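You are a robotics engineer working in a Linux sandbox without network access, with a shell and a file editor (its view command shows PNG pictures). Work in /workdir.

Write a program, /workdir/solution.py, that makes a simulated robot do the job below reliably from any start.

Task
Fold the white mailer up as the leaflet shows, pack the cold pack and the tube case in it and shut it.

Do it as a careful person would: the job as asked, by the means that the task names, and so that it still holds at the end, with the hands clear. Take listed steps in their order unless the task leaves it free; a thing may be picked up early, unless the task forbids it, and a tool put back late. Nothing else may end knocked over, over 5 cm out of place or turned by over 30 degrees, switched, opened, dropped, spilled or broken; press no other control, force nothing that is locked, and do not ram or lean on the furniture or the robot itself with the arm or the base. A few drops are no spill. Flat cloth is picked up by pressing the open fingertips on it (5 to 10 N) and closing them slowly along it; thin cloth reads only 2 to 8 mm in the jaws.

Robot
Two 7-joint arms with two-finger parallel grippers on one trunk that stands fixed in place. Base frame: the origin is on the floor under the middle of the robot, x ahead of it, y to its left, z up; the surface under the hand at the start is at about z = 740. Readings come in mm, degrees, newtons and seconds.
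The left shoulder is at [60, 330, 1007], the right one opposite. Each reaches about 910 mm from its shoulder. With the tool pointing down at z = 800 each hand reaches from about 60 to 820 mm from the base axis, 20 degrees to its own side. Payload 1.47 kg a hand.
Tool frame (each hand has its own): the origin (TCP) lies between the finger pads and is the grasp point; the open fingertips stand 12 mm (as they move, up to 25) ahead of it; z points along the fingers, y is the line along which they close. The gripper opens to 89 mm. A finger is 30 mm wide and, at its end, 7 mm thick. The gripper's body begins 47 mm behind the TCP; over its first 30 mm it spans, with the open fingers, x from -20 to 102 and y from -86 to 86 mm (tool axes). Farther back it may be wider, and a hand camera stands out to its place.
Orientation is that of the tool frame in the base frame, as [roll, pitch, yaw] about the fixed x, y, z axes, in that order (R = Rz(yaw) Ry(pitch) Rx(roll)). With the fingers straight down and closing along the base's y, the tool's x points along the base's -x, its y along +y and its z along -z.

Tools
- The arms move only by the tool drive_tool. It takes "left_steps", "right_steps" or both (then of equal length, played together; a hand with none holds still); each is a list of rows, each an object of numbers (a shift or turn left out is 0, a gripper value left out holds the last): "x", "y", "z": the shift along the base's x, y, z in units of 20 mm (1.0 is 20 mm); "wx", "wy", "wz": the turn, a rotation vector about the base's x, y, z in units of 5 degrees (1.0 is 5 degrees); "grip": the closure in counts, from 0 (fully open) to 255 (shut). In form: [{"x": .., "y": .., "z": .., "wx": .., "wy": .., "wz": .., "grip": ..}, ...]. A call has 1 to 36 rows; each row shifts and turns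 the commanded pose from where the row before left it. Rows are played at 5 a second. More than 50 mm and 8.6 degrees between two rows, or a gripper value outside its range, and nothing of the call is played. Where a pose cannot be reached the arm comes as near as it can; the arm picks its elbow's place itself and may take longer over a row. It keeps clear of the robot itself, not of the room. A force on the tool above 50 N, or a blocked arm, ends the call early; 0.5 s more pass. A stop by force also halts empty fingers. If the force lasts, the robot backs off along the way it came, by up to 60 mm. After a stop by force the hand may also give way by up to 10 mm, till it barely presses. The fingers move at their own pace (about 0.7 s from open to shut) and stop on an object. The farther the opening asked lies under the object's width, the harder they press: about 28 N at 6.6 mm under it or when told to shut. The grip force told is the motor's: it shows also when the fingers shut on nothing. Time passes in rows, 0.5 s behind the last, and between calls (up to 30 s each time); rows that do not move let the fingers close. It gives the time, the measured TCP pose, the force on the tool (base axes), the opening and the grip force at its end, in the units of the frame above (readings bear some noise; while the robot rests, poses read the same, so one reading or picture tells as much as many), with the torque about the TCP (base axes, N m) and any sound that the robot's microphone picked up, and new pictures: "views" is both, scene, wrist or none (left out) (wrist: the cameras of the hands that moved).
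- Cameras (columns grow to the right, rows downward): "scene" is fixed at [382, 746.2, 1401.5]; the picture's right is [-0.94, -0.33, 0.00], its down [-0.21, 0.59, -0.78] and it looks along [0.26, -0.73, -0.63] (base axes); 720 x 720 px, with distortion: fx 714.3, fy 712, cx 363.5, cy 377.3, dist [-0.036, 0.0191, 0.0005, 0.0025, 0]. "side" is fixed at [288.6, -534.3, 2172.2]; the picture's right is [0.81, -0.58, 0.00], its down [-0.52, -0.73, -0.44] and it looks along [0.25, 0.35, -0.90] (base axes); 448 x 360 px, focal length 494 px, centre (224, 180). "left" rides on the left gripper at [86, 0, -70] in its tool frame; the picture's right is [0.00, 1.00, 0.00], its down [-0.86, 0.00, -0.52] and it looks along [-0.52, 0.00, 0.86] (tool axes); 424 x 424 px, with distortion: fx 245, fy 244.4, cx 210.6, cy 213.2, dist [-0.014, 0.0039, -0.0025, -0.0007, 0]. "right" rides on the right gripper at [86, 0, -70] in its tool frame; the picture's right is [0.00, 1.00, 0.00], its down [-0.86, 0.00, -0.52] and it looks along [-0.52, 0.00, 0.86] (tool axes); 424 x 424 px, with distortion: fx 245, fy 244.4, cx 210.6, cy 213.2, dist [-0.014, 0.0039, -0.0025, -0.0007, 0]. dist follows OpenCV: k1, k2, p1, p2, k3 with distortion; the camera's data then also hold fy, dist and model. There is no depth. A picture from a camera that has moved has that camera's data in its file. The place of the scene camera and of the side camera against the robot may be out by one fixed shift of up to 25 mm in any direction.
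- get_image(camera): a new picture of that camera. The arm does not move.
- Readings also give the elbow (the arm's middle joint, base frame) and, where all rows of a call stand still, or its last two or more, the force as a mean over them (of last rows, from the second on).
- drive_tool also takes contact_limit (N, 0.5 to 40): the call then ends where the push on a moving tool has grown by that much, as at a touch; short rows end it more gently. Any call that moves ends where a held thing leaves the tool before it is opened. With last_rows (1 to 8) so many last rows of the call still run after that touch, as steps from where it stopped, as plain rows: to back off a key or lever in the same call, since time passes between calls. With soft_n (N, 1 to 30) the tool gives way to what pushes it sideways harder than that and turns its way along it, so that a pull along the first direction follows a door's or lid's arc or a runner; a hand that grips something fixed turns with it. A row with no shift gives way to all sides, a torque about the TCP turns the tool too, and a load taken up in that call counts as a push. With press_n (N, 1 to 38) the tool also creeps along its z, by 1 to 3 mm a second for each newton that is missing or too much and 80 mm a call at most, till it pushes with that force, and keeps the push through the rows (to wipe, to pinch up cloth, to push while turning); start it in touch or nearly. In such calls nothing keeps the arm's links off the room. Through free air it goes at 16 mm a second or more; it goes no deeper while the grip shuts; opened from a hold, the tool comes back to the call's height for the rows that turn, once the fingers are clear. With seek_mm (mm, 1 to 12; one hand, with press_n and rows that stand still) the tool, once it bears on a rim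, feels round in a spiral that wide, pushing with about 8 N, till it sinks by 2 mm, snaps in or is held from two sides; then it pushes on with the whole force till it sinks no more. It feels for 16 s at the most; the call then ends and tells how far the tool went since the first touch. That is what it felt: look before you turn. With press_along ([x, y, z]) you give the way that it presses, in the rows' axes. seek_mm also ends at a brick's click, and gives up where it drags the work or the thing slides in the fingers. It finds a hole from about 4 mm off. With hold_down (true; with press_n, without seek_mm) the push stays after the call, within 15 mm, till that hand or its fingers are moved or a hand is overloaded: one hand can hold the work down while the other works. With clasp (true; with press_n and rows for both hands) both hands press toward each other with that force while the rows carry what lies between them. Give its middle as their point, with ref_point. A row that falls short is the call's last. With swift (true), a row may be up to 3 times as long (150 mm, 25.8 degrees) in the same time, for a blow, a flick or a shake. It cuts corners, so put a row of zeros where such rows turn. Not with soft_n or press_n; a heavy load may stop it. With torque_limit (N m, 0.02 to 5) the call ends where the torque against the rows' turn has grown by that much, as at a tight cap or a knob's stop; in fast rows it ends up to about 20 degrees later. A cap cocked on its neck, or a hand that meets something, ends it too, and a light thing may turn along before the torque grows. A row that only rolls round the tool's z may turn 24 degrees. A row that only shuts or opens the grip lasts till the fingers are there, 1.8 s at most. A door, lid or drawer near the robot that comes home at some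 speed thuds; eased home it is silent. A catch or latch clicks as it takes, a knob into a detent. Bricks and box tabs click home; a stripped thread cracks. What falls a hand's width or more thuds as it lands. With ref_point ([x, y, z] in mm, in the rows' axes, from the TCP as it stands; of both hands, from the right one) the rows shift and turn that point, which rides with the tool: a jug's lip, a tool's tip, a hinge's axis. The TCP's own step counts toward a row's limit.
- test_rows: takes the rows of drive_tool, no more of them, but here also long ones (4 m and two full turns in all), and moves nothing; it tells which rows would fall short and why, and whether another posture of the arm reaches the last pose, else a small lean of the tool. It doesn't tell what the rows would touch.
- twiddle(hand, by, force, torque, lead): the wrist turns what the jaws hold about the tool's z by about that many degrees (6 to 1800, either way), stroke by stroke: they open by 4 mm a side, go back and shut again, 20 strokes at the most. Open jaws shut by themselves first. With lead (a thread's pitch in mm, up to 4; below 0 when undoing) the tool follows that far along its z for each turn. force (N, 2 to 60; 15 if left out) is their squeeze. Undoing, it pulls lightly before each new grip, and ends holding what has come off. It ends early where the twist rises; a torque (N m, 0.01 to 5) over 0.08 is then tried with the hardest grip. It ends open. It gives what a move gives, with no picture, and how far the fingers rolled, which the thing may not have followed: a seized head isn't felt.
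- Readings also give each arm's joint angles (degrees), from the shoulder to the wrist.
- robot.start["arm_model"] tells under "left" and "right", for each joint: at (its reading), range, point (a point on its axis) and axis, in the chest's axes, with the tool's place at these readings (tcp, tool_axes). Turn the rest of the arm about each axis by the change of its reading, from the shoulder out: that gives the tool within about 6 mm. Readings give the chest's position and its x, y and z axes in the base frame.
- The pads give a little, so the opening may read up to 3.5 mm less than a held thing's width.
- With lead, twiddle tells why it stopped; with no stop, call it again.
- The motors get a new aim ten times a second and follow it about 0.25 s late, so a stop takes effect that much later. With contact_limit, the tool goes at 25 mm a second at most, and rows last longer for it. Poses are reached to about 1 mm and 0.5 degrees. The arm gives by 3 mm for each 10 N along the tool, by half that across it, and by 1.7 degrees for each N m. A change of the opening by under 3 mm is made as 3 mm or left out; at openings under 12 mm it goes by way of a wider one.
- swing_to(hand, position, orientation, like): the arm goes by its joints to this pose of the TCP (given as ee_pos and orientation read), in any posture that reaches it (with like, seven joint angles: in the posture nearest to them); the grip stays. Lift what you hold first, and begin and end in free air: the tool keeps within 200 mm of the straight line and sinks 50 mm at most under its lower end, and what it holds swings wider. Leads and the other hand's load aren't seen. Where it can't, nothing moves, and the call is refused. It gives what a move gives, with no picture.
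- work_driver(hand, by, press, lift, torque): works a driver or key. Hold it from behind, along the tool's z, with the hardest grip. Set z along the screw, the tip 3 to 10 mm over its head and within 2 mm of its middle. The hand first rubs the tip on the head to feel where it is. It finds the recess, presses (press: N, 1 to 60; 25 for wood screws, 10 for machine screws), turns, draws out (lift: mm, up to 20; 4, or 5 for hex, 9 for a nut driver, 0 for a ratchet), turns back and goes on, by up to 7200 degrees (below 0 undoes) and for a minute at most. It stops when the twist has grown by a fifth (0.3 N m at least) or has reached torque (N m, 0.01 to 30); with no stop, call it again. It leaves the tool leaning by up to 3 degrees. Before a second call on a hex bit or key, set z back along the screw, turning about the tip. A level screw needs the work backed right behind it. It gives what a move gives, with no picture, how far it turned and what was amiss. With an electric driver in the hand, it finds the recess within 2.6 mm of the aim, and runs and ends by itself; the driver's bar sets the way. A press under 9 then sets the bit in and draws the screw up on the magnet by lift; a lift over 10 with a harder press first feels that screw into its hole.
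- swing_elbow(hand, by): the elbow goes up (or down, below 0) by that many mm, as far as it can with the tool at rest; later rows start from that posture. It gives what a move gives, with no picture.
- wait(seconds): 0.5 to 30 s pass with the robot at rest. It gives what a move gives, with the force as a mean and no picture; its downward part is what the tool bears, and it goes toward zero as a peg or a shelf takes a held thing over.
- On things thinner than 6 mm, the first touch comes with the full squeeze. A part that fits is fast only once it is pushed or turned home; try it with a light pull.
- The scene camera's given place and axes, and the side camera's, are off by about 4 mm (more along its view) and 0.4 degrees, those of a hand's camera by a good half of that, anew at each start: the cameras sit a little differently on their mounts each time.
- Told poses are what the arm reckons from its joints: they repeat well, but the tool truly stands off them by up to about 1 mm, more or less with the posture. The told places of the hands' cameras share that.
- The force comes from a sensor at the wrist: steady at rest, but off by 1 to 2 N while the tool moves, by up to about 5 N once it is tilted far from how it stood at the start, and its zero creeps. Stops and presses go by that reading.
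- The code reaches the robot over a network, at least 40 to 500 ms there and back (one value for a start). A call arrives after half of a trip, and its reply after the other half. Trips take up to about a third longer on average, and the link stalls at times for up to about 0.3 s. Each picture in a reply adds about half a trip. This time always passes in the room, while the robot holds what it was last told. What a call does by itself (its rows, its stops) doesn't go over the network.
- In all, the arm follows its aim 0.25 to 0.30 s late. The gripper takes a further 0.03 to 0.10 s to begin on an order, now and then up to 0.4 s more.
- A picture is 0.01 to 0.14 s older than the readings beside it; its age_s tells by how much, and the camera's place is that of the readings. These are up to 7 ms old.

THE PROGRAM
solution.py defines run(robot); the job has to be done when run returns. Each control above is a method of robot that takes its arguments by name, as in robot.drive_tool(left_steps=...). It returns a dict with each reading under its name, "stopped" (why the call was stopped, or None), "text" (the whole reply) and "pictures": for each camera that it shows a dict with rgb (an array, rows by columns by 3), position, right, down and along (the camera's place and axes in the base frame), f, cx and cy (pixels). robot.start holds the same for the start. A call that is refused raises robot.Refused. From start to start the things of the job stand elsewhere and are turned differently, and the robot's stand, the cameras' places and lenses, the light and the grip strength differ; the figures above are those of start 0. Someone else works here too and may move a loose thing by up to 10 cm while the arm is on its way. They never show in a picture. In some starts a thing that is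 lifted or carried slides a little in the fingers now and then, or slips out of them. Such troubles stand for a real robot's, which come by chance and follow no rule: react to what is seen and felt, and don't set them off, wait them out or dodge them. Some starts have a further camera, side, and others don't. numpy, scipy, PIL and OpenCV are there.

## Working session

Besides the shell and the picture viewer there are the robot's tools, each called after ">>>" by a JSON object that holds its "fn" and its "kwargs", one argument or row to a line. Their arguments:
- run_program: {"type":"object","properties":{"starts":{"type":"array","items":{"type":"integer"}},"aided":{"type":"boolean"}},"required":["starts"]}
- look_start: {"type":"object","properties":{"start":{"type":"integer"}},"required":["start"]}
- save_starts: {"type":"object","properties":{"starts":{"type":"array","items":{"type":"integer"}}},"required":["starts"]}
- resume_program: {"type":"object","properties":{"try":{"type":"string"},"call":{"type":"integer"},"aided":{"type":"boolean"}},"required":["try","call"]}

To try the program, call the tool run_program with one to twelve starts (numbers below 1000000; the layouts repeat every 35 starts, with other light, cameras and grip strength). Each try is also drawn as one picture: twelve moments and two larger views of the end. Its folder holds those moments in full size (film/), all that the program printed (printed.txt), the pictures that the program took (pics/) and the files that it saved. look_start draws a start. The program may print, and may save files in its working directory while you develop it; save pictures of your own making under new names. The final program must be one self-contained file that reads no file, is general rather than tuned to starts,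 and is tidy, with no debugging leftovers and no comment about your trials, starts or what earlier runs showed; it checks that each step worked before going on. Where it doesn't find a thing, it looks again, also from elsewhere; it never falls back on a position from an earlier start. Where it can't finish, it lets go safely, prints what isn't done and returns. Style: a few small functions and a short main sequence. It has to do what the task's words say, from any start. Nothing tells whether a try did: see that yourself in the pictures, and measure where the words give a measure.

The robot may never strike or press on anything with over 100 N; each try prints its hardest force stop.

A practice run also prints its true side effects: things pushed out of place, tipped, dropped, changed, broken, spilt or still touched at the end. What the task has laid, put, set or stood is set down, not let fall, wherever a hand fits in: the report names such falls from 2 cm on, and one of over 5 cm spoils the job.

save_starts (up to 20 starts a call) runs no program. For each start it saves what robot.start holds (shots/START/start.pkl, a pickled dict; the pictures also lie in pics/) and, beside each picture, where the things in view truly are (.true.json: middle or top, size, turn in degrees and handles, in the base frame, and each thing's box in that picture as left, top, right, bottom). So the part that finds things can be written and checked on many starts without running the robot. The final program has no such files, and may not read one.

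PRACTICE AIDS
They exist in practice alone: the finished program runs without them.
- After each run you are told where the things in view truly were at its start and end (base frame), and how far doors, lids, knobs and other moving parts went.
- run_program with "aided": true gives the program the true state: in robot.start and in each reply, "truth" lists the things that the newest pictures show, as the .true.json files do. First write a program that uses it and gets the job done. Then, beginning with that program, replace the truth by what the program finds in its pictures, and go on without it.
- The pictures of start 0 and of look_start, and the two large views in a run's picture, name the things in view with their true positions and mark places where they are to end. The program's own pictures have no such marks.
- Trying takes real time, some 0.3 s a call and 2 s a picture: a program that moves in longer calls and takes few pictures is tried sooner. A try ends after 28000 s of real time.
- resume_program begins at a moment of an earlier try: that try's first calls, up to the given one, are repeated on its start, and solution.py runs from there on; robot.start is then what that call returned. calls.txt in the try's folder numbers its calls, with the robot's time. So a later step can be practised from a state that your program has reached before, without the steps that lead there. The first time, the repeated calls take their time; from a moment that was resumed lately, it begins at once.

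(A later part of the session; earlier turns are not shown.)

```bash
cd /workdir; sed -n 420,830p w/sol.py
```

```text
    def swing(self, pose, lean=0, camera=0):
        """Goes to pose in a posture with the elbow up and the wrist far from its stops."""
        like = vec(-20 * self.side, 20, 0, 110, lean * self.side, 60, camera * self.side)
        try:
            reply = self.link.call(
                'swing_to', hand=self.name, position=(pose.tip - pose.R[:, 2] * TIP).tolist(), like=like.tolist(),
                orientation=Rotation.from_matrix(pose.R).as_euler('xyz', degrees=True).tolist())
        except Trouble:
            self.go(pose)
            return
        self.resync()
        require(not reply['stopped'], reply['stopped'])
        self.aim = pose._replace(gap=None)

    def reaching(self, point, R):
        """R, leaned toward the shoulder by as much as it takes to reach point."""
        away = (point - self.shoulder) * (1, 1, 0)
        far = np.linalg.norm(away)
        return turn(np.cross(away / far, Z), np.clip((far - 705) / 4.4, 0, 35)) @ R

    def picture(self):
        return Picture(self.name, self.link.call('get_image', camera=self.name)['pictures'][self.name], self.camera_error)


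def in_between(paths, step, rows):
    """Splits each hand's path into poses one row apart, in step with the other hand's."""
    ways = {hand: [hand.aim] for hand in paths}
    for targets in zip(*paths.values()):
        legs = [(way, way[-1], target, to_rotvec(target.R @ way[-1].R.T)) for way, target in zip(ways.values(), targets)]
        n = max(max(np.linalg.norm(b.tip - a.tip) / step, np.linalg.norm(w) / 8) for _, a, b, w in legs)
        for f in np.linspace(0, 1, max(rows, int(np.ceil(n - 1e-6))) + 1)[1:]:
            for way, a, b, w in legs:
                way.append(Pose(a.tip + (b.tip - a.tip) * f, from_rotvec(w * f) @ a.R, b.gap))
    return {hand: way[1:] for hand, way in ways.items()}


def row(a, b):
    shift = b.tip - a.tip - (b.R - a.R)[:, 2] * TIP
    values = dict(zip(('x', 'y', 'z', 'wx', 'wy', 'wz'), np.r_[shift / 20, to_rotvec(b.R @ a.R.T) / 5].tolist()))
    if b.gap is not None:
        values['grip'] = int(round(255 * (1 - b.gap / FULL_GAP)))
    return values


def drive(paths, step=40, rows=1, carrying=False, **options):
    """Moves hands along their paths, at most step a row; tells whether a touch that was asked for ended it."""
    ways = in_between(paths, step, rows)
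    while any(ways.values()):
        steps = {f'{hand.name}_steps': [row(a, b) for a, b in zip([hand.aim] + way, way[:36])]
                 for hand, way in ways.items()}
        reply = next(iter(ways)).link.call('drive_tool', **steps, **options)
        stop, short = reply['stopped'] or '', re.search(r'.*out of reach.*', reply['text'])
        played = int(re.search(r'row (\d+)', stop).group(1)) - 1 if 'left the tool' in stop else 36
        for hand, way in ways.items():
            hand.aim = way[:36][-1]._replace(gap=None)
            if stop or short:
                hand.resync()
            del way[:played]
        require(not short, short and short.group())
        if 'as much as was asked' in stop:
            return True
        require(not stop or 'left the tool' in stop and not carrying, stop)
    return False


# ---------------------------------------------------------------- keeping track of the mailer

class Job:
    """What is known of the table and the mailer, and which hand holds the front wall."""

    def __init__(self, robot):
        self.link = Link(robot)
        self.hands = {side: Hand(self.link, side) for side in SIDES}
        self.box, self.edge, self.lid_side, self.holder = Frame(560, 0, 0), None, None, None
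        self.folds = {name: (0, 1) for name in PANELS if name != 'floor'}
        self.angles = dict.fromkeys(self.folds, 0)
        self.pictures, self.rolled = [], set()

    def expect(self, name, angle, spread):
        self.folds[name] = angle, spread

    def wait(self, seconds):
        self.link.call('wait', seconds=seconds)

    def free_hands(self):
        return [hand for hand in self.hands.values() if hand is not self.holder]


def overview(job, x=560):
    """Pictures of the whole table from high up."""
    for hand in sorted(job.hands.values(), key=lambda h: h.side * h.aim.tip[1]):
        hand.swing(Pose(vec(x, 300 * hand.side, TABLE + 320), tool(hand.side, ahead=-20)))
    drive({hand: [hand.aim._replace(gap=0)] for hand in job.hands.values()}, rows=4)
    return [hand.picture() for hand in job.hands.values()]


def viewpoint(job, hand, back=30):
    return Pose(vec(job.box.x - back, job.box.y + 200 * hand.side, TABLE + 200), tool(hand.side, 10, camera=90), 0)


def fit_mailer(job, pictures, slack=15):
    """Refits the mailer's place and creases; returns how well the pictures bear the result out, 0 if they do not."""
    def model(values):
        return slabs(Frame(*values[:3]), dict(zip(job.folds, values[3:])))

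    angles, spreads = zip(*job.folds.values())
    values, doubt, support = fit(model, (job.box.x, job.box.y, job.box.yaw, *angles),
                                 (slack, slack, slack / 2, *spreads), pictures)
    job.pictures = pictures
    if support < 35 or max(doubt[:3] * (1, 1, 2)) > 2.5 or bare_share(pictures, model(values)) > 0.03:
        return 0
    job.box, job.angles = Frame(*values[:3]), dict(zip(job.folds, values[3:]))
    return support


def search_mailer(job, pictures, span):
    """Like fit_mailer, for a mailer that may lie anywhere and be turned by up to span."""
    last = job.box
    job.box = search(pictures, last, {name: angle for name, (angle, _) in job.folds.items()},
                     last.yaw + np.arange(-span, span, 4))
    support = fit_mailer(job, pictures)
    if not support:
        job.box = last
    return support


def look(job, hands=None, back=30, slack=15):
    """Takes the free hands to their viewpoints and locates the mailer anew; returns how far it has moved."""
    hands, last = hands or job.free_hands(), job.box
    drive({hand: [viewpoint(job, hand, back)] for hand in hands})
    pictures = [hand.picture() for hand in hands]
    require(fit_mailer(job, pictures, slack) or search_mailer(job, pictures, 48), 'the mailer does not look as it should')
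    return np.linalg.norm(job.box.origin - last.origin) + 1.5 * abs(wrap(job.box.yaw - last.yaw))


def find_mailer(job, before):
    """Searches the whole table, from further places if need be; the creases are anywhere from before to expected."""
    expected, pictures = job.folds, []
    bent = [name for name in expected if abs(expected[name][0] - before[name][0]) > 10]
    for x in (560, 440, 640):
        pictures += overview(job, x)
        found = []
        for share in np.linspace(0, 1, 5 if bent else 1):
            job.folds = {**expected, **{n: (before[n][0] + share * (expected[n][0] - before[n][0]), 10) for n in bent}}
            found.append((search_mailer(job, pictures, 180), job.box, job.angles))
        support, job.box, job.angles = max(found, key=lambda f: f[0])
        if support:
            job.folds.update({name: (job.angles[name], 10) for name in bent})
            return pictures
    raise Trouble('the mailer is not to be seen')


def survey(job):
    """Finds the blank and the table's edge, and corrects the hand cameras by their views of the blank."""
    def model(values):
        for hand, error in zip(job.hands.values(), values[3:].reshape(2, 6)):
            hand.camera_error[:] = error
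        return slabs(Frame(*values[:3]), {})

    pictures = find_mailer(job, job.folds)
    look(job)
    pictures += job.pictures
    values, _, _ = fit(model, [job.box.x, job.box.y, job.box.yaw] + [0] * 12,
                       [10, 10, 5] + 2 * [2, 2, 3.5, 0.3, 0.3, 0.3], pictures, (8, 4, 3, 3))
    job.box, job.edge, job.pictures = Frame(*values[:3]), table_edge(pictures), pictures
    job.lid_side = 1 if cos(job.box.yaw) > 0 else -1


def require_angle(job, name, low, high):
    require(low < job.angles[name] < high, f'the {name} stands at {job.angles[name]:.0f} degrees')


def require_raised(job, name):
    """The table or the floor has to show where the panel would be if it still stood out flat."""
    flat = slabs(job.box, {**job.angles, name: 0})[list(PANELS).index(name)]
    require(bare_share(job.pictures, [flat], slabs(job.box, job.angles), 'ground') > 0.4, f'the {name} is not folded')


# ---------------------------------------------------------------- items

def grasp_axes(hand, item):
    camera = wrap(2 * (item.yaw * hand.side - 45)) / 2 + 45
    return hand.reaching(item.origin, tool(hand.side, camera=camera)), camera


def spot_item(job, name, pictures):
    """Finds an item in these pictures, or else from high up."""
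    item = find_item(pictures, name, job.edge)
    for x in (560, 660, 440):
        item = item or find_item(overview(job, x), name, job.edge)
    require(item, f'the {name} is not to be seen')
    return item


def pick(job, hand, name, item):
    """Looks at the item from close by, grips it across its width and lifts it a little; returns where it lay."""
    width = ITEMS[name][1]
    R, camera = grasp_axes(hand, item)
    hand.swing(Pose(item(0, 0, 190), R), camera=camera)
    for _ in range(4):
        hand.go(Pose(item(0, 0, 110), grasp_axes(hand, item)[0], FULL_GAP), rows=4)
        last, item = item, find_item([hand.picture()], name, job.edge)
        require(item, f'the {name} is not where it was')
        if np.linalg.norm(item.origin - last.origin) < 15:
            break
    R = grasp_axes(hand, item)[0]
    grip = fingertips(item(0, 0, 8), R, width)._replace(gap=width + 24)
    hand.go(grip.moved(-R[:, 2] * 40))
    require(not hand.go(grip, step=5, contact_limit=10), f'the fingers meet something at the {name}')
    hand.set_gap(width - 8)
    require(hand.grips(width), f'the {name} is not in the jaws')
    hand.shift(Z * 16, step=8, carrying=True)
    return item


def in_hand(hand, name):
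    """The held item's middle and axes in the tool's frame, seen by the hand's own camera."""
    def held(values):
        return vec(values[0], 0, values[1]), turn(Y, values[2])

    def placed(values):
        middle, axes = held(values)
        return hand.aim.tip + hand.aim.R @ middle, hand.aim.R @ axes

    picture = hand.picture()
    require(hand.grips(ITEMS[name][1]), f'the {name} has slipped out')
    return held(fit_item(picture, name, placed, (0, 5 - ITEMS[name][2] / 2, 0), (12, 4, 8)))


def holding_at(place, level, name, held, R):
    """The pose that has the held item flat at place, level above the table; R is the upright tool to turn from."""
    middle, axes = held
    R = R @ axes.T
    return Pose(place + Z * (level + ITEMS[name][2] / 2) - R @ middle, R)


def work_area(job):
    """The cells that the blank and the lowered hands will pass over."""
    frames = [job.box]
    while next_place(frames[-1], job) and len(frames) < 60:
        frames += frames[-1].toward(next_place(frames[-1], job), 4)
    bench = bench_place(job)
    area = np.zeros(GRID.shape[:2], np.uint8)
    for frame in frames:
        paint(area, cells(np.concatenate(slabs(frame, {}))))
    for frame in frames[-1].toward(bench, 8):
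        paint(area, cells(block(frame.origin, frame.R, (450, 130, 0))))
    paint(area, cells(block(bench(0, -25, 0), bench.R, (730, 50, 0))))
    paint(area, cells(block(bench.origin, bench.R, (460, 230, 0))))
    return area


def set_aside(job, name, side, survey_pictures):
    """Moves the item to the nearest free place on the table if it lies in the way of the folding."""
    hand, item = job.hands[side], spot_item(job, name, survey_pictures)
    footprint = np.zeros(GRID.shape[:2], np.uint8)
    paint(footprint, cells(block(item.origin, item.R, ITEMS[name])))
    to_work = distance_transform_edt(work_area(job) == 0) * CELL
    if to_work[footprint > 0].min() > 25:
        return
    bare = np.max([p.from_above(p.table) for p in survey_pictures], 0) > 0.6
    to_rim = distance_transform_edt(bare | (cv2.dilate(footprint, np.ones((15, 15))) > 0)) * CELL
    reach = np.linalg.norm(GRID - hand.shoulder, axis=2)
    score = np.minimum(np.minimum(to_work - 30, to_rim - 10), 70) - 0.02 * np.linalg.norm(GRID - item.origin, axis=2)
    score[(reach < 280) | (reach > 695) | (GRID[..., 1] * side < 200)] = -np.inf
    place = GRID[np.unravel_index(score.argmax(), score.shape)]
    item = pick(job, hand, name, item)
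    hand.shift(place - item.origin, step=25, carrying=True)
    upright = tool(side, camera=grasp_axes(hand, item)[1])
    hand.go(holding_at(place, -1, name, in_hand(hand, name), upright), step=4, contact_limit=5)
    hand.set_gap(ITEMS[name][1] + 20)
    hand.shift(Z * 110)
    parked = find_item([hand.picture()], name, job.edge)
    require(parked and np.linalg.norm(parked.origin - place) < 25, f'the {name} is not where it was put')
    hand.shift(Z * 90)


# ---------------------------------------------------------------- laying the blank and raising its long walls

def next_place(box, job):
    """Where the next stroke is to take the blank, or None once it lies right.

    It is to lie with its lid to one side and a corner of its front wall and of its flap over the table's edge,
    so that a finger gets under them.
    """
    angle = wrap(90 - 87 * job.lid_side - box.yaw)
    shift = vec(job.edge + (38 if abs(angle) < 18 else 135) - box.x, -80 * job.lid_side - box.y)
    if abs(angle) < 2.5 and abs(shift[0]) < 6 and abs(shift[1]) < 25:
        return None
    shift *= 60 / max(np.linalg.norm(shift), 60)
    return Frame(box.x + shift[0], box.y + shift[1], box.yaw + np.clip(angle, -48, 48))


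def bench_place(job):
    """Where the box stands for the rest of the work: the lid toward the robot, an end toward each hand."""
    return Frame(max(job.edge + 95, 460), 0, 90)


def stroke(job, goal):
    """Drags the blank toward goal under a fingertip of each hand; the blank lags behind them."""
    box = job.box
    shift, angle = (goal.origin - box.origin) / 0.72, wrap(goal.yaw - box.yaw) / 0.58
    shares = np.linspace(0, 1, max(2, int(abs(angle) / 6) + 1) + 1)
    turns = [turn(Z, angle * (f - 0.5)) for f in shares]
    ways = {hand: np.array([box(0, 18, CARD) + shift * (f - 0.2) + Q @ Y * 95 * side for f, Q in zip(shares, turns)])
            for side, hand in job.hands.items()}
    inward = X * max(0, job.edge + 30 - min(way[:, 0].min() for way in ways.values()))
    paths = {hand: [resting(p, hand.reaching(p, Q @ tool(hand.side, 10))) for p, Q in zip(way + inward, turns)]
             for hand, way in ways.items()}
    drive({hand: [path[0].moved(Z * z) for z in (70, 9, 0)] for hand, path in paths.items()})
    press = dict(press_n=5, press_along=[0, 0, -1])
    drive({hand: path[:1] for hand, path in paths.items()}, rows=4, **press)
    drive({hand: path[1:] for hand, path in paths.items()}, step=6, contact_limit=25, **press)
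    drive({hand: [hand.aim.moved(Z * 70)] for hand in paths})
    for hand in paths:
        hand.resync()
    job.box = goal


def lay_blank(job):
    for hand in job.hands.values():
        hand.swing(viewpoint(job, hand), 10, 90)
    for _ in range(14):
        look(job, slack=30)
        goal = next_place(job.box, job)
        if goal is None:
            return
        stroke(job, goal)
    raise Trouble('the blank does not come to lie at the edge')


def behind_panel(box, crease, out, angle, length, lane):
    """The shut fingers, leaned outward, as they bear a panel of this length at angle; lane is along its crease."""
    def heading(a):
        return box.along(*out) * cos(a) + Z * sin(a)

    hinge = box(*(vec(*crease) + np.abs(out[::-1]) * lane), CARD / 2)
    panel, inward, body, back = heading(angle), heading(angle + 90), heading(50), heading(140)
    if angle < 50:
        tip = hinge + length * panel - 13 * back - 28 * body
    else:
        corners = [a * back + b * body for a, b in ((7, 0), (13, 8), (-7, 0), (-13, 8))]
        tip = hinge + (length - 20) * panel - max(corners, key=lambda c: c @ inward)
    across = np.cross(Z, heading(0))
    return Pose(tip - inward * CARD / 2, pointing(-body, across * np.sign(across[0])), 0)


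def sweep(box, crease, out, *keys):
    """The poses of behind_panel through keys of (angle, length, lane)."""
    filled = [vec(*keys[0])]
    for a, b in zip(np.array(keys), np.array(keys[1:])):
        filled += list(np.linspace(a, b, int(np.ceil(max(np.abs(b - a) / (5, 20, 20)))) + 1)[1:])
    return [behind_panel(box, crease, out, *key) for key in filled]


def pin_floor(job, hand, u, v, lean):
    """Holds the blank down with a fingertip and has the other hand see that it lies where it did."""
    pose = resting(job.box(u, v, CARD), tool(hand.side, lean))
    hand.go(pose.moved(Z * 90), pose.moved(Z * 10))
    hand.go(pose, step=5)
    hand.bear_down(20)
    require(look(job, [job.hands[-hand.side]]) < 10, 'the blank has been moved')


def lift_off(hand, height, back=0):
    hand.go(hand.aim.moved(Z * 15), hand.aim.moved(Z * height - hand.aim.R[:, 2] * back), step=25)
    hand.resync()


def overfold(job, hand, end, length, there, back):
    """Comes under a long wall's free edge beside the table, bends it far past upright and lets it take the set."""
    box, out = job.box, (0, end)
    lane = (job.edge - 37 - box(0, end * (54 + length), 0)[0]) / box.R[0, 0]
    require(abs(lane) < 95, 'the blank has moved off the edge')
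    poses = sweep(box, (0, 54 * end), out, (-5, length, lane), (there[0][0], length, lane), *there[1:])
    before = poses[0].moved(box.along(*out) * 40)
    hand.swing(before.moved(Z * 170), lean=40)
    hand.go(before)
    hand.go(*poses, step=20)
    job.wait(30)
    poses = sweep(box, (0, 54 * end), out, there[-1], *back)
    hand.go(*poses, poses[-1].moved(box.along(*out) * 30), step=20)


def raise_back_wall(job):
    lay_blank(job)
    s = job.lid_side
    pusher, holder, lane = job.hands[s], job.hands[-s], -20 * s
    pin_floor(job, holder, -15 * s, -38, 50)
    job.expect('back wall', 82, 8)
    job.expect('lid', 0, 1.5)
    for side in SIDES.values():
        job.expect(f'{side} back ear', -9, 4)
    overfold(job, pusher, 1, 223, [(10,), (45, 223, lane), (100, 223, lane), (105, 72, lane), (156, 72, lane)],
             [(95, 72, lane), (95, 223, lane), (70, 223, lane)])
    lift_off(holder, 90, 60)
    look(job)
    require_angle(job, 'back wall', 74, 100)


def raise_front_wall(job):
    s = job.lid_side
    pusher, holder, lane = job.hands[-s], job.hands[s], -30 * s
    holder.go(holder.aim.moved(Z * 90), Pose(job.box(15 * s, 8, 290), tool(s, 3), 0))
    pin_floor(job, holder, 15 * s, 8, 3)
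    job.expect('front wall', 83, 6)
    overfold(job, pusher, -1, 63, [(35,), (80, 63, lane), (144, 70, lane)], [(72, 63, lane)])
    lift_off(holder, 290)
    pusher.shift(Z * 80)
    holder.go(viewpoint(job, holder).moved(Z * 90))
```

```bash
cd /workdir; sed -n 830,1200p w/sol.py; cat w/dev.py; cat w/build.sh w/lg.sh w/cl.sh
```

```text
    holder.go(viewpoint(job, holder).moved(Z * 90))
    look(job)
    require_angle(job, 'front wall', 72, 100)


# ---------------------------------------------------------------- holding the box by its front wall

def on_front_wall(box, side, v=-54, z=30, gap=0):
    return Pose(box(35 * side, v, z), box.tool(side, camera=90), gap)


def aside(box, side):
    return Pose(box(230 * side, -30, 150), box.tool(side, 40), 0)


def grip_front_wall(job, hand):
    box, s = job.box, hand.side
    v = -54 - 40 * cos(job.angles['front wall'])
    hand.go(on_front_wall(box, s, v, 80, 30), step=30)
    require(not hand.go(on_front_wall(box, s, v, 30, 30), step=10, contact_limit=10), 'the fingers meet the mailer')
    hand.go(on_front_wall(box, s), rows=7)
    require(hand.grips(CARD), 'the front wall is not in the jaws')
    job.holder = hand
    job.expect('front wall', 90, 1)


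def release_front_wall(job):
    hand, box = job.holder, job.box
    if hand:
        hand.set_gap(22)
        hand.shift(Z * 55, step=20)
        hand.resync()
        hand.go(Pose(box(170 * hand.side, -75, 130), hand.aim.R))
        forget_hold(job)


def forget_hold(job):
    if job.holder and not job.rolled:
        job.expect('front wall', 85, 5)
    job.holder = None


def hold_with(job, side):
    """Has that hand hold the box down by its front wall; returns the other one."""
    hand = job.hands[side]
    if job.holder is not hand or not hand.grips(CARD):
        release_front_wall(job)
        look(job)
        if not on_bench(job):
            turn_to_bench(job)
            return hold_with(job, side)
        hand.go(Pose(job.box(170 * side, -75, 130), job.box.tool(side, camera=90)))
        grip_front_wall(job, hand)
        hand.bear_down(10)
        require(look(job, slack=4) < 15, 'the mailer has been moved')
    return job.hands[-side]


def on_bench(job):
    bench = bench_place(job)
    return np.linalg.norm(job.box.origin - bench.origin) < 35 and abs(wrap(job.box.yaw - bench.yaw)) < 12


def turn_to_bench(job):
    """Carries the box by its front wall, just clear of the table."""
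    s, bench = 1 if cos(job.box.yaw) > 0 else -1, bench_place(job)
    hand, other = job.hands[s], job.hands[-s]
    other.go(aside(bench, -s).moved(vec(0, -120 * s, 50)))
    hand.go(hand.aim.moved(Z * (TABLE + 290 - hand.aim.tip[2])), on_front_wall(job.box, s, -70, 290))
    hand.go(on_front_wall(job.box, s, -70, 130))
    grip_front_wall(job, hand)
    way = job.box.toward(bench, int(abs(wrap(bench.yaw - job.box.yaw)) / 5) + 2)
    hand.go(*[on_front_wall(frame, s, z=36) for frame in way], on_front_wall(bench, s), step=20, carrying=True)
    hand.bear_down(10)
    job.box = bench
    look(job, slack=8)
    require(on_bench(job), 'the mailer has not come along')


# ---------------------------------------------------------------- ears, side walls and lid

def tip_path(box, side, lean, *points):
    return [Pose(box(side * u, v, z), box.tool(side, lean), 0) for u, v, z in points]


def fold_ears(job, side):
    """Sweeps both ears of one end in and far past square, so that they spring back to square."""
    hand = hold_with(job, -side)
    box = job.box
    front = (124, -82), (122, -65), (116, -46), (95, -30), (74, -8), (56, -22), (54, -25)
    back = (124, 95), (122, 70), (116, 50), (95, 32), (74, 10), (56, 24), (54, 30)
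    ears = [f'{hand.name} front ear', f'{hand.name} back ear']
    hand.go(aside(box, side))
    for ear, end, keys, rest in zip(ears, (-1, 1), (front, back), (83, 93)):
        poses = tip_path(box, side, 55, *[(u, v, 16) for u, v in keys])
        job.expect(ear, rest, 5)
        hand.go(*tip_path(box, side, 55, (135, keys[0][1] + 8 * end, 100)), poses[0])
        hand.go(*poses[1:], step=10)
        job.wait(1)
        hand.go(*tip_path(box, side, 55, (60, 5 * end, 25), (130, 0, 110)), step=20)
    hand.go(aside(box, side))
    look(job, back=0, slack=4)
    for ear in ears:
        require_raised(job, ear)


def straighten_back_wall(job, hand):
    """The wall top only passes over the back ear while the back wall is nearly upright."""
    box, s = job.box, hand.side
    hand.go(aside(box, s), *tip_path(box, s, 55, (165, 125, 110), (150, 125, 60), (70, 115, 30)))
    hand.go(*tip_path(box, s, 55, (70, 68, 30)), step=8)
    job.wait(10)
    hand.go(*tip_path(box, s, 55, (70, 110, 30), (150, 120, 60), (200, 60, 110)), step=15)
    job.expect('back wall', 86, 5)
    look(job, slack=4)
    require_angle(job, 'back wall', 82, 96)


def over_side_wall(box, side, u, z, rise, gap):
    """The pose with the inner jaw's tip at u, z and the body rising outward at that angle."""
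    across = box.along(-side * sin(rise), 0, cos(rise))
    return fingertips(box(side * u, -5, z) - across * gap / 2, box.tool(side, 90 - rise), gap)


def seat_tabs(hand, box):
    """Pinches the double wall low down and draws it toward the floor till both tabs have clicked."""
    pinch = (62, 22, 90, 34), (72, 20, 90, 24), (79, 21, 90, 17), (85, 24, 90, 10)
    seated = hand.link.clicks + 2
    for _ in range(3):
        hand.go(*[over_side_wall(box, hand.side, *key) for key in pinch], step=6, rows=3)
        hand.set_gap(0)
        for _ in range(6):
            if hand.link.clicks < seated:
                hand.shift(-4 * Z, rows=3)
        hand.set_gap(35)
        if hand.link.clicks >= seated:
            return True
    return False


def under_side_wall(box, side):
    """The way to the place beside a side wall from which a finger goes in under it."""
    pose = behind_panel(box, (side * 93.2, 0), (side, 0), 18, 129, -25).moved(box.along(45 * side, 0))
    return pose.moved(Z * 90), pose


def raise_side_wall(job, side):
    """Lifts the box to get a finger under one end and bends that wall up so far that it stays off the table."""
    hand = hold_with(job, -side)
    box, holder = job.box, job.holder
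    poses = sweep(box, (side * 93.2, 0), (side, 0), (18, 129, -25), (56, 129, -25))
    hand.go(*under_side_wall(box, side))
    holder.shift(Z * 55, step=15, carrying=True)
    hand.go(poses[0], step=15)
    require(holder.grips(CARD), 'the mailer has slipped out')
    holder.shift(-Z * 55, step=15, carrying=True)
    holder.bear_down(10)
    job.expect(f'{hand.name} outer wall', 19, 6)
    job.expect(f'{hand.name} wall top', 2, 2)
    job.expect(f'{hand.name} inner wall', 2, 2)
    hand.go(*poses, *poses[::-1], *under_side_wall(box, side)[::-1], step=20)
    look(job, slack=4)
    require_angle(job, f'{hand.name} outer wall', 11, 40)


def roll_side_wall(job, side):
    """Sweeps the outer wall upright and rolls the inner wall over the ears till its tabs are in their slots."""
    hand = hold_with(job, -side)
    if not job.rolled:
        straighten_back_wall(job, hand)
    box = job.box
    for part, angle in (('outer wall', 90), ('wall top', 80), ('inner wall', 99), ('front ear', 90), ('back ear', 90)):
        job.expect(f'{hand.name} {part}', angle, 0.5)
    hand.go(*under_side_wall(box, side))
    hand.go(*sweep(box, (side * 93.2, 0), (side, 0), (18, 129, -25), (60, 129, -20), (90, 125, -5)), step=20)
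    over = (73, 91, 60, 20), (56, 81, 68, 48), (53, 68, 72, 48), (53, 50, 78, 45), (54, 34, 85, 43)
    hand.go(*[over_side_wall(box, side, *key) for key in over], step=6, rows=3)
    seated = seat_tabs(hand, box)
    hand.shift(Z * 100)
    hand.go(aside(box, side))
    require(seated, f'the {hand.name} tabs have not clicked')
    job.rolled.add(side)
    job.expect('back wall', 89, 1)
    look(job, slack=4)


def fold_flap(job, side):
    """Grips the tuck flap from the side and turns it so far that it keeps enough spring to hold the lid shut."""
    def grip(angle, u, gap):
        flap = box.along(0, -sin(angle), cos(angle))
        return fingertips(box(side * u, 57, 169) + 36 * flap, pointing(box.along(-side, 0), flap), gap)

    hand = hold_with(job, -side)
    box = job.box
    hand.go(aside(box, side).moved(Z * 50), grip(0, 165, 45), grip(0, 60, 45), step=30)
    hand.go(grip(0, 60, 0), rows=6)
    require(hand.grips(CARD), 'the flap is not in the jaws')
    job.expect('flap', 55, 8)
    hand.go(*[grip(angle, 60, 0) for angle in np.linspace(0, 120, 16)])
    hand.go(*[grip(angle, 60, 0) for angle in np.linspace(120, 70, 8)])
    hand.go(grip(70, 60, 25), rows=3)
    hand.go(grip(70, 180, 25), aside(box, side))
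    look(job, back=90, slack=4)
    require_angle(job, 'flap', 40, 80)


def fold_wing(job, side, lean_lid=False):
    """Sweeps a lid wing flat onto the lid, so that it springs back to square.

    With lean_lid the push goes on and leaves the lid leaning back, out of the way of the packing hand.
    """
    def leaning(angle):
        return 34, 39 + 58 * sin(angle) - 6 * cos(angle), 75 + 58 * cos(angle) + 6 * sin(angle)

    hand = hold_with(job, -side)
    box = job.box
    keys = (118, 70), (112, 48), (90, 28), (66, 10), (44, 24), (34, 42)
    job.expect(f'{hand.name} wing', 94, 6)
    hand.go(aside(box, side), *tip_path(box, side, 80, (175, 30, 135), (165, 105, 122), (122, 100, 122)))
    hand.go(*tip_path(box, side, 80, *[(u, v, 122) for u, v in keys]), step=10)
    if lean_lid:
        job.expect('lid', -30, 8)
        hand.go(*tip_path(box, side, 80, *map(leaning, (12, 24, 36, 48, 58, 68, 74, 74, 74, 56, 38, 20))))
    hand.go(*tip_path(box, side, 80, (40, 0, 126), (160, -10, 135)), step=20)
    hand.go(aside(box, side))
    look(job, back=90, slack=4)
    require_angle(job, f'{hand.name} wing', 80, 110)
    if lean_lid:
        require_angle(job, 'lid', -45, -15)


# ---------------------------------------------------------------- packing and shutting

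def look_inside(job, hand, name, level):
    """Where the item lies in the box, or None."""
    look(job)
    hand.go(Pose(job.box(0, -70, 210), job.box.tool(hand.side, camera=90), FULL_GAP))
    item = find_item([hand.picture()], name, job.edge, level)
    hand.go(viewpoint(job, hand))
    return item if item and (np.abs(job.box.local(item.origin)[:2]) < (80, 50)).all() else None


def put_in(job, hand, name, level):
    """Carries the item low over the table to the front wall, over that, and down on what lies there up to level."""
    def way(*points):
        return [holding_at(box(u * hand.side, v, 0), z, name, held, R) for u, v, z in points]

    pick(job, hand, name, spot_item(job, name, job.pictures))
    box, R, held = job.box, job.box.tool(hand.side, camera=90), in_hand(hand, name)
    hand.go(*way((210, -108, 16), (90, -108, 16)), step=25, carrying=True)
    look(job, [job.hands[-hand.side]])
    box, R, held = job.box, job.box.tool(hand.side, camera=90), in_hand(hand, name)
    hand.go(*way((0, -108, 16), (0, -95, 80), (0, -4, 80), (0, -3, 45)), step=25, carrying=True)
    if hand.go(*way((0, -3, level)), step=4, contact_limit=3, carrying=True):
        hand.shift(Z * 2)
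    hand.set_gap(ITEMS[name][1] + 4)
    hand.go(Pose(box(0, -4, 85), R), Pose(box(0, -50, 95), R), Pose(box(170 * hand.side, -65, 130), R), step=20)


def pack(job, name, side, level):
    hand = job.hands[side]
    release_front_wall(job)
    item = look_inside(job, hand, name, level)
    if not item:
        put_in(job, hand, name, level)
        item = look_inside(job, hand, name, level)
    require(item, f'the {name} is not in the box')
    u, v, _ = job.box.local(block(item.origin, item.R, ITEMS[name])).T
    require(np.abs(u).max() < 80 and v.min() > -48, f'the {name} lies where the lid has to go')


def on_lid(angle, along, off=0):
    """v and z of a point on a panel that starts at the origin and leans forward from upright by angle."""
    return along * vec(-sin(angle), cos(angle)) + off * vec(cos(angle), sin(angle))


def astride(box, side, lid, flap, along, tilt=0, spare=0):
    """Open jaws over the flap's crease: one holds the lid at its angle, the other the flap at its own."""
    front = on_lid(lid, 104.7) + on_lid(lid + flap, along, CARD / 2)
    gap = (CARD / 2 - front @ on_lid(lid, 0, 1)) / cos(lid - tilt) + spare
    v, z = vec(54, 64.3) + front + on_lid(tilt, 0, gap / 2)
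    return fingertips(box(10 * side, v, z), box.tool(side, ahead=tilt, camera=90), gap)


def pressing_lid(box, side, lid, along, gap=50):
    v, z = vec(54 - gap / 2, 64.3) + on_lid(lid, along, CARD / 2)
    return fingertips(box(10 * side, v, z), box.tool(side, camera=90), gap)


def shut_lid(job):
    """One hand holds the box by a side wall; the other keeps the flap bent in and brings the lid down."""
    holder, hand = job.hands[1], job.hands[-1]
    look(job, back=90)
    box, rest = job.box, job.angles['lid']
    R = box.tool(1, 12, camera=90)
    rim = fingertips(box(88.5, 0, 67) + 15 * R[:, 0], R, 40)
    holder.go(rim.moved(box.along(60, -25, 40)), rim.moved(box.along(0, -10, 14)), rim.moved(Z * 7), step=25)
    holder.go(rim, step=4)
    holder.bear_down(16)
    job.expect('lid', 90, 6)
    job.expect('flap', 90, 2)
    above = astride(box, -1, rest, 35, 48, rest, 14)
    hand.go(hand.aim.moved(Z * 80), above.moved(Z * 50), above)
    keys = [(rest, 58, 44, rest, 12), (rest, 80, 42, rest, 10), (rest, 100, 41, rest + 4, 8),
            (rest, 112, 40, 0.6 * rest, 3), (rest / 2, 112, 40, rest / 3), (0, 112, 40), (15, 112, 39),
            (30, 112, 38), (45, 113, 32)]
    hand.go(*[astride(box, -1, *key) for key in keys], step=5, rows=3)
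    keys = (50, 54), (56, 52), (62, 52), (68, 52), (73, 56), (78, 66), (83, 78), (87, 88), (90, 92), (93, 92)
    hand.go(*[pressing_lid(box, -1, *key) for key in keys], step=5, rows=3)
    hand.shift(Z * 60, step=15)
    lift_off(holder, 60)
    look(job)
    require_angle(job, 'lid', 84, 98)


# ---------------------------------------------------------------- main sequence

def let_go(job):
    """Sets down what is held, opens the hands and draws them back from whatever they touch."""
    forget_hold(job)
    job.wait(0.5)
    for hand in job.hands.values():
        with contextlib.suppress(Trouble):
            if any(hand.grips(width) for _, width, _ in ITEMS.values()):
                hand.shift(Z * (TABLE - hand.aim.tip[2]), step=5, contact_limit=6)
            hand.set_gap(min(hand.read('grip_width') + 10, FULL_GAP))
            hand.shift(-hand.aim.R[:, 2] * 70, step=15)
            hand.resync()
            hand.shift(Z * max(0, TABLE + 260 - hand.aim.tip[2]))


def attempt(job, step, *args):
    """Does a step; after trouble it lets go, finds the mailer again and starts the step over."""
    for tries_left in (3, 2, 1, 0):
        before = dict(job.folds)
        try:
            return step(job, *args)
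        except Trouble as trouble:
            print(f'{step.__name__}: {trouble}')
            let_go(job)
            require(tries_left, step.__name__.replace('_', ' '))
            find_mailer(job, before)


def steps(job):
    s, pictures = job.lid_side, job.pictures
    return [
        (set_aside, 'cold pack', 1, pictures), (set_aside, 'tube case', -1, pictures),
        (raise_back_wall,), (raise_front_wall,), (turn_to_bench,),
        (fold_ears, -s), (fold_ears, s),
        (raise_side_wall, s), (roll_side_wall, s), (raise_side_wall, -s), (roll_side_wall, -s),
        (fold_flap, -s), (fold_wing, -s), (fold_wing, s, True),
        (pack, 'cold pack', 1, CARD), (pack, 'tube case', -1, CARD + ITEMS['cold pack'][2]),
        (shut_lid,),
    ]


def run(robot):
    job = Job(robot)
    try:
        attempt(job, survey)
        for step in steps(job):
            attempt(job, *step)
        print('The mailer is folded, packed and shut.')
    except Trouble as trouble:
        print(f'Not done, from this step on: {trouble}')


# ================================================================ DEV HARNESS
import pickle, sys, traceback, builtins
np.set_printoptions(precision=1, suppress=True, linewidth=200)
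LOG = []
def log(*a):
    LOG.append(' '.join(map(str, a)))
    with open('log.txt', 'a') as f: f.write(LOG[-1] + '\n')
class Count:
    def __init__(s, r, n=0): s._r = r; s.n = n; s.start = r.start; s.Refused = r.Refused; s.T = {}; s.t = r.start['time_s']
    def __getattr__(s, k):
        def f(**a):
            s.n += 1; r = getattr(s._r, k)(**a); s.t = r.get('time_s', s.t)
            if getattr(s, '__dict__').get('stale') and k == 'get_image': s.T = {}; s.stale = False
            for t in r.get('truth') or []: s.T[t['name'].replace('white mailer ', '')] = t
            if k != 'get_image' and 'left_ft_force' in r:
                log('   #%d %s t%.0f' % (s.n, k[:5], s.t), *[f"{h[0]} {np.array(r[h+'_ee_pos']).round().astype(int)} F{np.array(r[h+'_ft_force'])} w{r[h+'_grip_width']} g{r[h+'_grasp_force']:.0f} J{np.round(r[h+'_joint angles']).astype(int)}" for h in ('left', 'right') if h + '_steps' in a or a.get('hand') == h or k == 'wait'], r['stopped'] or '', *re.findall(r'heard:.*', r['text']))
            return r
        return f
AB = lambda n: ''.join(w[0] for w in n.split()).upper() if n not in ('lid', 'flap', 'tuck flap') else n[-4:].upper()
def truth_name(n):
    n = n.replace('left', 'R_').replace('right', 'left').replace('R_', 'right').replace('wing', 'lid wing')
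    return 'tuck flap' if n == 'flap' else n
_fit, _fit_mailer = fit, fit_mailer
def fit(*a, **k):
    fit.last = r = _fit(*a, **k); return r
SEEN = []
def fit_mailer(job, pictures, slack=15):
    before = dict(box=(job.box.x, job.box.y, job.box.yaw), folds=dict(job.folds), slack=slack, call=job.link.robot.n, edge=job.edge)
    good = _fit_mailer(job, pictures, slack); v, d, n = fit.last; T = job.link.robot.T; m = T.get('white mailer')
    err = np.round([v[0] - m['centre'][0], v[1] - m['centre'][1], wrap(v[2] - m['yaw'])], 1) if m else ''
    ang = ' '.join(f"{AB(k)}={a:.0f}" + (f"/{T[truth_name(k)]['now']:.0f}" if truth_name(k) in T else '') for k, a in zip(job.folds, v[3:]) if abs(a) > 3 and job.folds[k][1] > 0.6 or abs(T.get(truth_name(k), {}).get('now', a) - a) > 4)
    log('  fit #%d' % job.link.robot.n, 'ok' if good else 'BAD', v[:3], 'moved', v[:3] - before['box'], 'err', err, 'sd', d[:3], 'n', n, 'sh %.3f' % bare_share(pictures, slabs(Frame(*v[:3]), dict(zip(job.folds, v[3:])))), ang)
    before.update(truth=dict(T), pics=[p.raw for p in pictures]); job.link.robot.stale = True
    pickle.dump(before, open('fit%03d_%d.pkl' % (job.link.robot.n, slack), 'wb'))
    return good
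_pinit = Picture.__init__
def _init(s, camera, data, error): _pinit(s, camera, data, error); Picture.last = s.raw = camera, data, error.copy()
Picture.__init__ = _init
_find_item = find_item
def find_item(pictures, name, edge, level=0):
    r = _find_item(pictures, name, edge, level); t = JOB.link.robot.T.get(name)
    if len(pictures) == 1: pickle.dump(dict(pics=[p.raw for p in pictures], name=name, edge=edge, level=level, truth=t), open('item%03d.pkl' % JOB.link.robot.n, 'wb'))
    log('  item', name, r and vec(r.x, r.y, r.yaw), t and (t['centre'], t['yaw'], t['tilt'])); return r
_in_hand = in_hand
def in_hand(hand, name):
    r = _in_hand(hand, name); t = JOB.link.robot.T.get(name)
    pickle.dump(dict(pics=[Picture.last], name=name, aim=tuple(hand.aim), truth=t), open('hand%03d.pkl' % JOB.link.robot.n, 'wb'))
    log('  in hand', fit.last[0], 'est', hand.aim.tip + hand.aim.R @ r[0], t and (t['centre'], t['yaw'], t['tilt'])); return r
_lay = lay_blank
def lay_blank(job):
    _lay(job); log('STATE', 2, state(job))
_let_go = let_go
def let_go(job):
    log('TROUBLE', repr(sys.exc_info()[1])[:200]); _let_go(job)
def peek(job, tag=''):
    job.link.robot.T = {}; job.link.robot.get_image(camera='scene'); T = job.link.robot.T; m = T.get('white mailer') or {}
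    log('  peek', tag, m.get('centre'), m.get('yaw'), ' '.join(f"{AB(k)}={t['now']:.0f}" for k, t in sorted(T.items()) if abs(t.get('now') or 0) > 2))
def state(job):
    r = lambda a: np.round(np.array(a, float), 2).tolist()
    return repr(dict(box=r([job.box.x, job.box.y, job.box.yaw]), edge=r(job.edge), lid_side=job.lid_side, rolled=list(job.rolled), holder=job.holder and job.holder.side, folds={k: v for k, v in job.folds.items() if v != (0, 1)}, angles={k: round(float(v), 1) for k, v in job.angles.items() if abs(v) > 2}, err={s: r(h.camera_error) for s, h in job.hands.items()}, aim={s: [r(h.aim.tip), r(to_rotvec(h.aim.R))] for s, h in job.hands.items()}, n=job.link.robot.n, t=job.link.robot.t))
def restore(job, S):
    job.box = Frame(*S['box']); job.edge = S['edge']; job.lid_side = S['lid_side']; job.holder = S['holder'] and job.hands[S['holder']]
    job.rolled = set(S.get('rolled', [s for s, n in SIDES.items() if S['folds'].get(n + ' outer wall', [0])[0] == 90])); job.folds.update(S['folds']); job.angles.update(S['angles']); job.link.robot.n = S['n']
    for s, h in job.hands.items():
        h.camera_error[:] = S['err'][s]; h.aim = Pose(vec(*S['aim'][s][0]), from_rotvec(S['aim'][s][1]))
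def run(robot):
    global JOB
    JOB = job = Job(Count(robot))
    try:
        FIRST = 0
        if robot.start['time_s'] > 1:
            FIRST, S = min(RESUMES, key=lambda r: sum(np.linalg.norm(vec(*r[1]['aim'][s][0]) - h.aim.tip) for s, h in job.hands.items()) + abs(r[1].get('t', 0) - robot.start['time_s']) * 0.01)
            restore(job, S)
        else:
            attempt(job, survey); log('survey', vec(job.box.x, job.box.y, job.box.yaw), 'edge %.1f' % job.edge, 's', job.lid_side, [h.camera_error for h in job.hands.values()])
        for k, step in enumerate(steps(job)):
            if k < FIRST or k > LAST: continue
            log('STATE', k, state(job)); log('STEP', k, step[0].__name__, 'call', job.link.robot.n, 't', job.link.robot.t)
            if RETRY: attempt(job, *step)
            else: step[0](job, *step[1:])
        log('STATE', LAST + 1, state(job)); print('done; calls', job.link.robot.n)
    except Exception as e:
        log('FAIL', traceback.format_exc()); print('FAIL', [l for l in LOG if l.startswith('STEP')][-1:], repr(e)[:300], '|', traceback.format_exc().split('\n')[-6][:100].strip())
        for c in ('scene', 'left', 'right'): job.link.robot.get_image(camera=c)
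        log('truth', {AB(k): t.get('now') for k, t in job.link.robot.T.items()})
#!/bin/bash
# build.sh LAST RETRY [run:step ...] -> solution.py (dev build); prints the call to resume from for each run:step
cd /workdir; L=$1; T=$2; shift; shift; R=""
for a in "$@"; do r=${a%:*}; k=${a#*:}; S=$(grep -h "^STATE $k " runs/$r*/log.txt | tail -1 | cut -d' ' -f3-); R="$R($k, $S), "; echo $(basename runs/$r*) $(echo "$S" | grep -o "'n': [0-9]*"); done
cat w/sol.py w/dev.py > solution.py; echo "LAST, RETRY, RESUMES = $L, $T, [$R]" >> solution.py
[ -f w/extra.py ] && cat w/extra.py >> solution.py; python3 -m pyflakes solution.py 2>/dev/null | grep -v "redefinition\|imported but" ; python3 -c "import solution"
#!/bin/bash
# lg.sh run [width] : compact log
cd /workdir; for r in runs/$1*; do echo "== $r"; grep -v "^STATE\|^  File\|^     \|^    [a-z~]\|^truth\|^FAIL Trace" $r/log.txt | grep -v "^   #.*J\[[-0-9 ]*\] *$" | sed 's/moved \[[^]]*\] //; s/sd \[[^]]*\] //; s/J\[[^]]*\]//g; s/  */ /g' | cut -c1-${2:-200}; done
#!/bin/bash
# cl.sh run from to [J] : calls
cd /workdir; grep "^   #" runs/$1*/log.txt | awk -v a=$2 -v b=$3 '{n=substr($1,2)+0; if(n>=a&&n<=b)print}' | if [ -z "$4" ]; then sed 's/J\[[^]]*\]//g'; else cat; fi | sed 's/  */ /g' | cut -c1-220
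```

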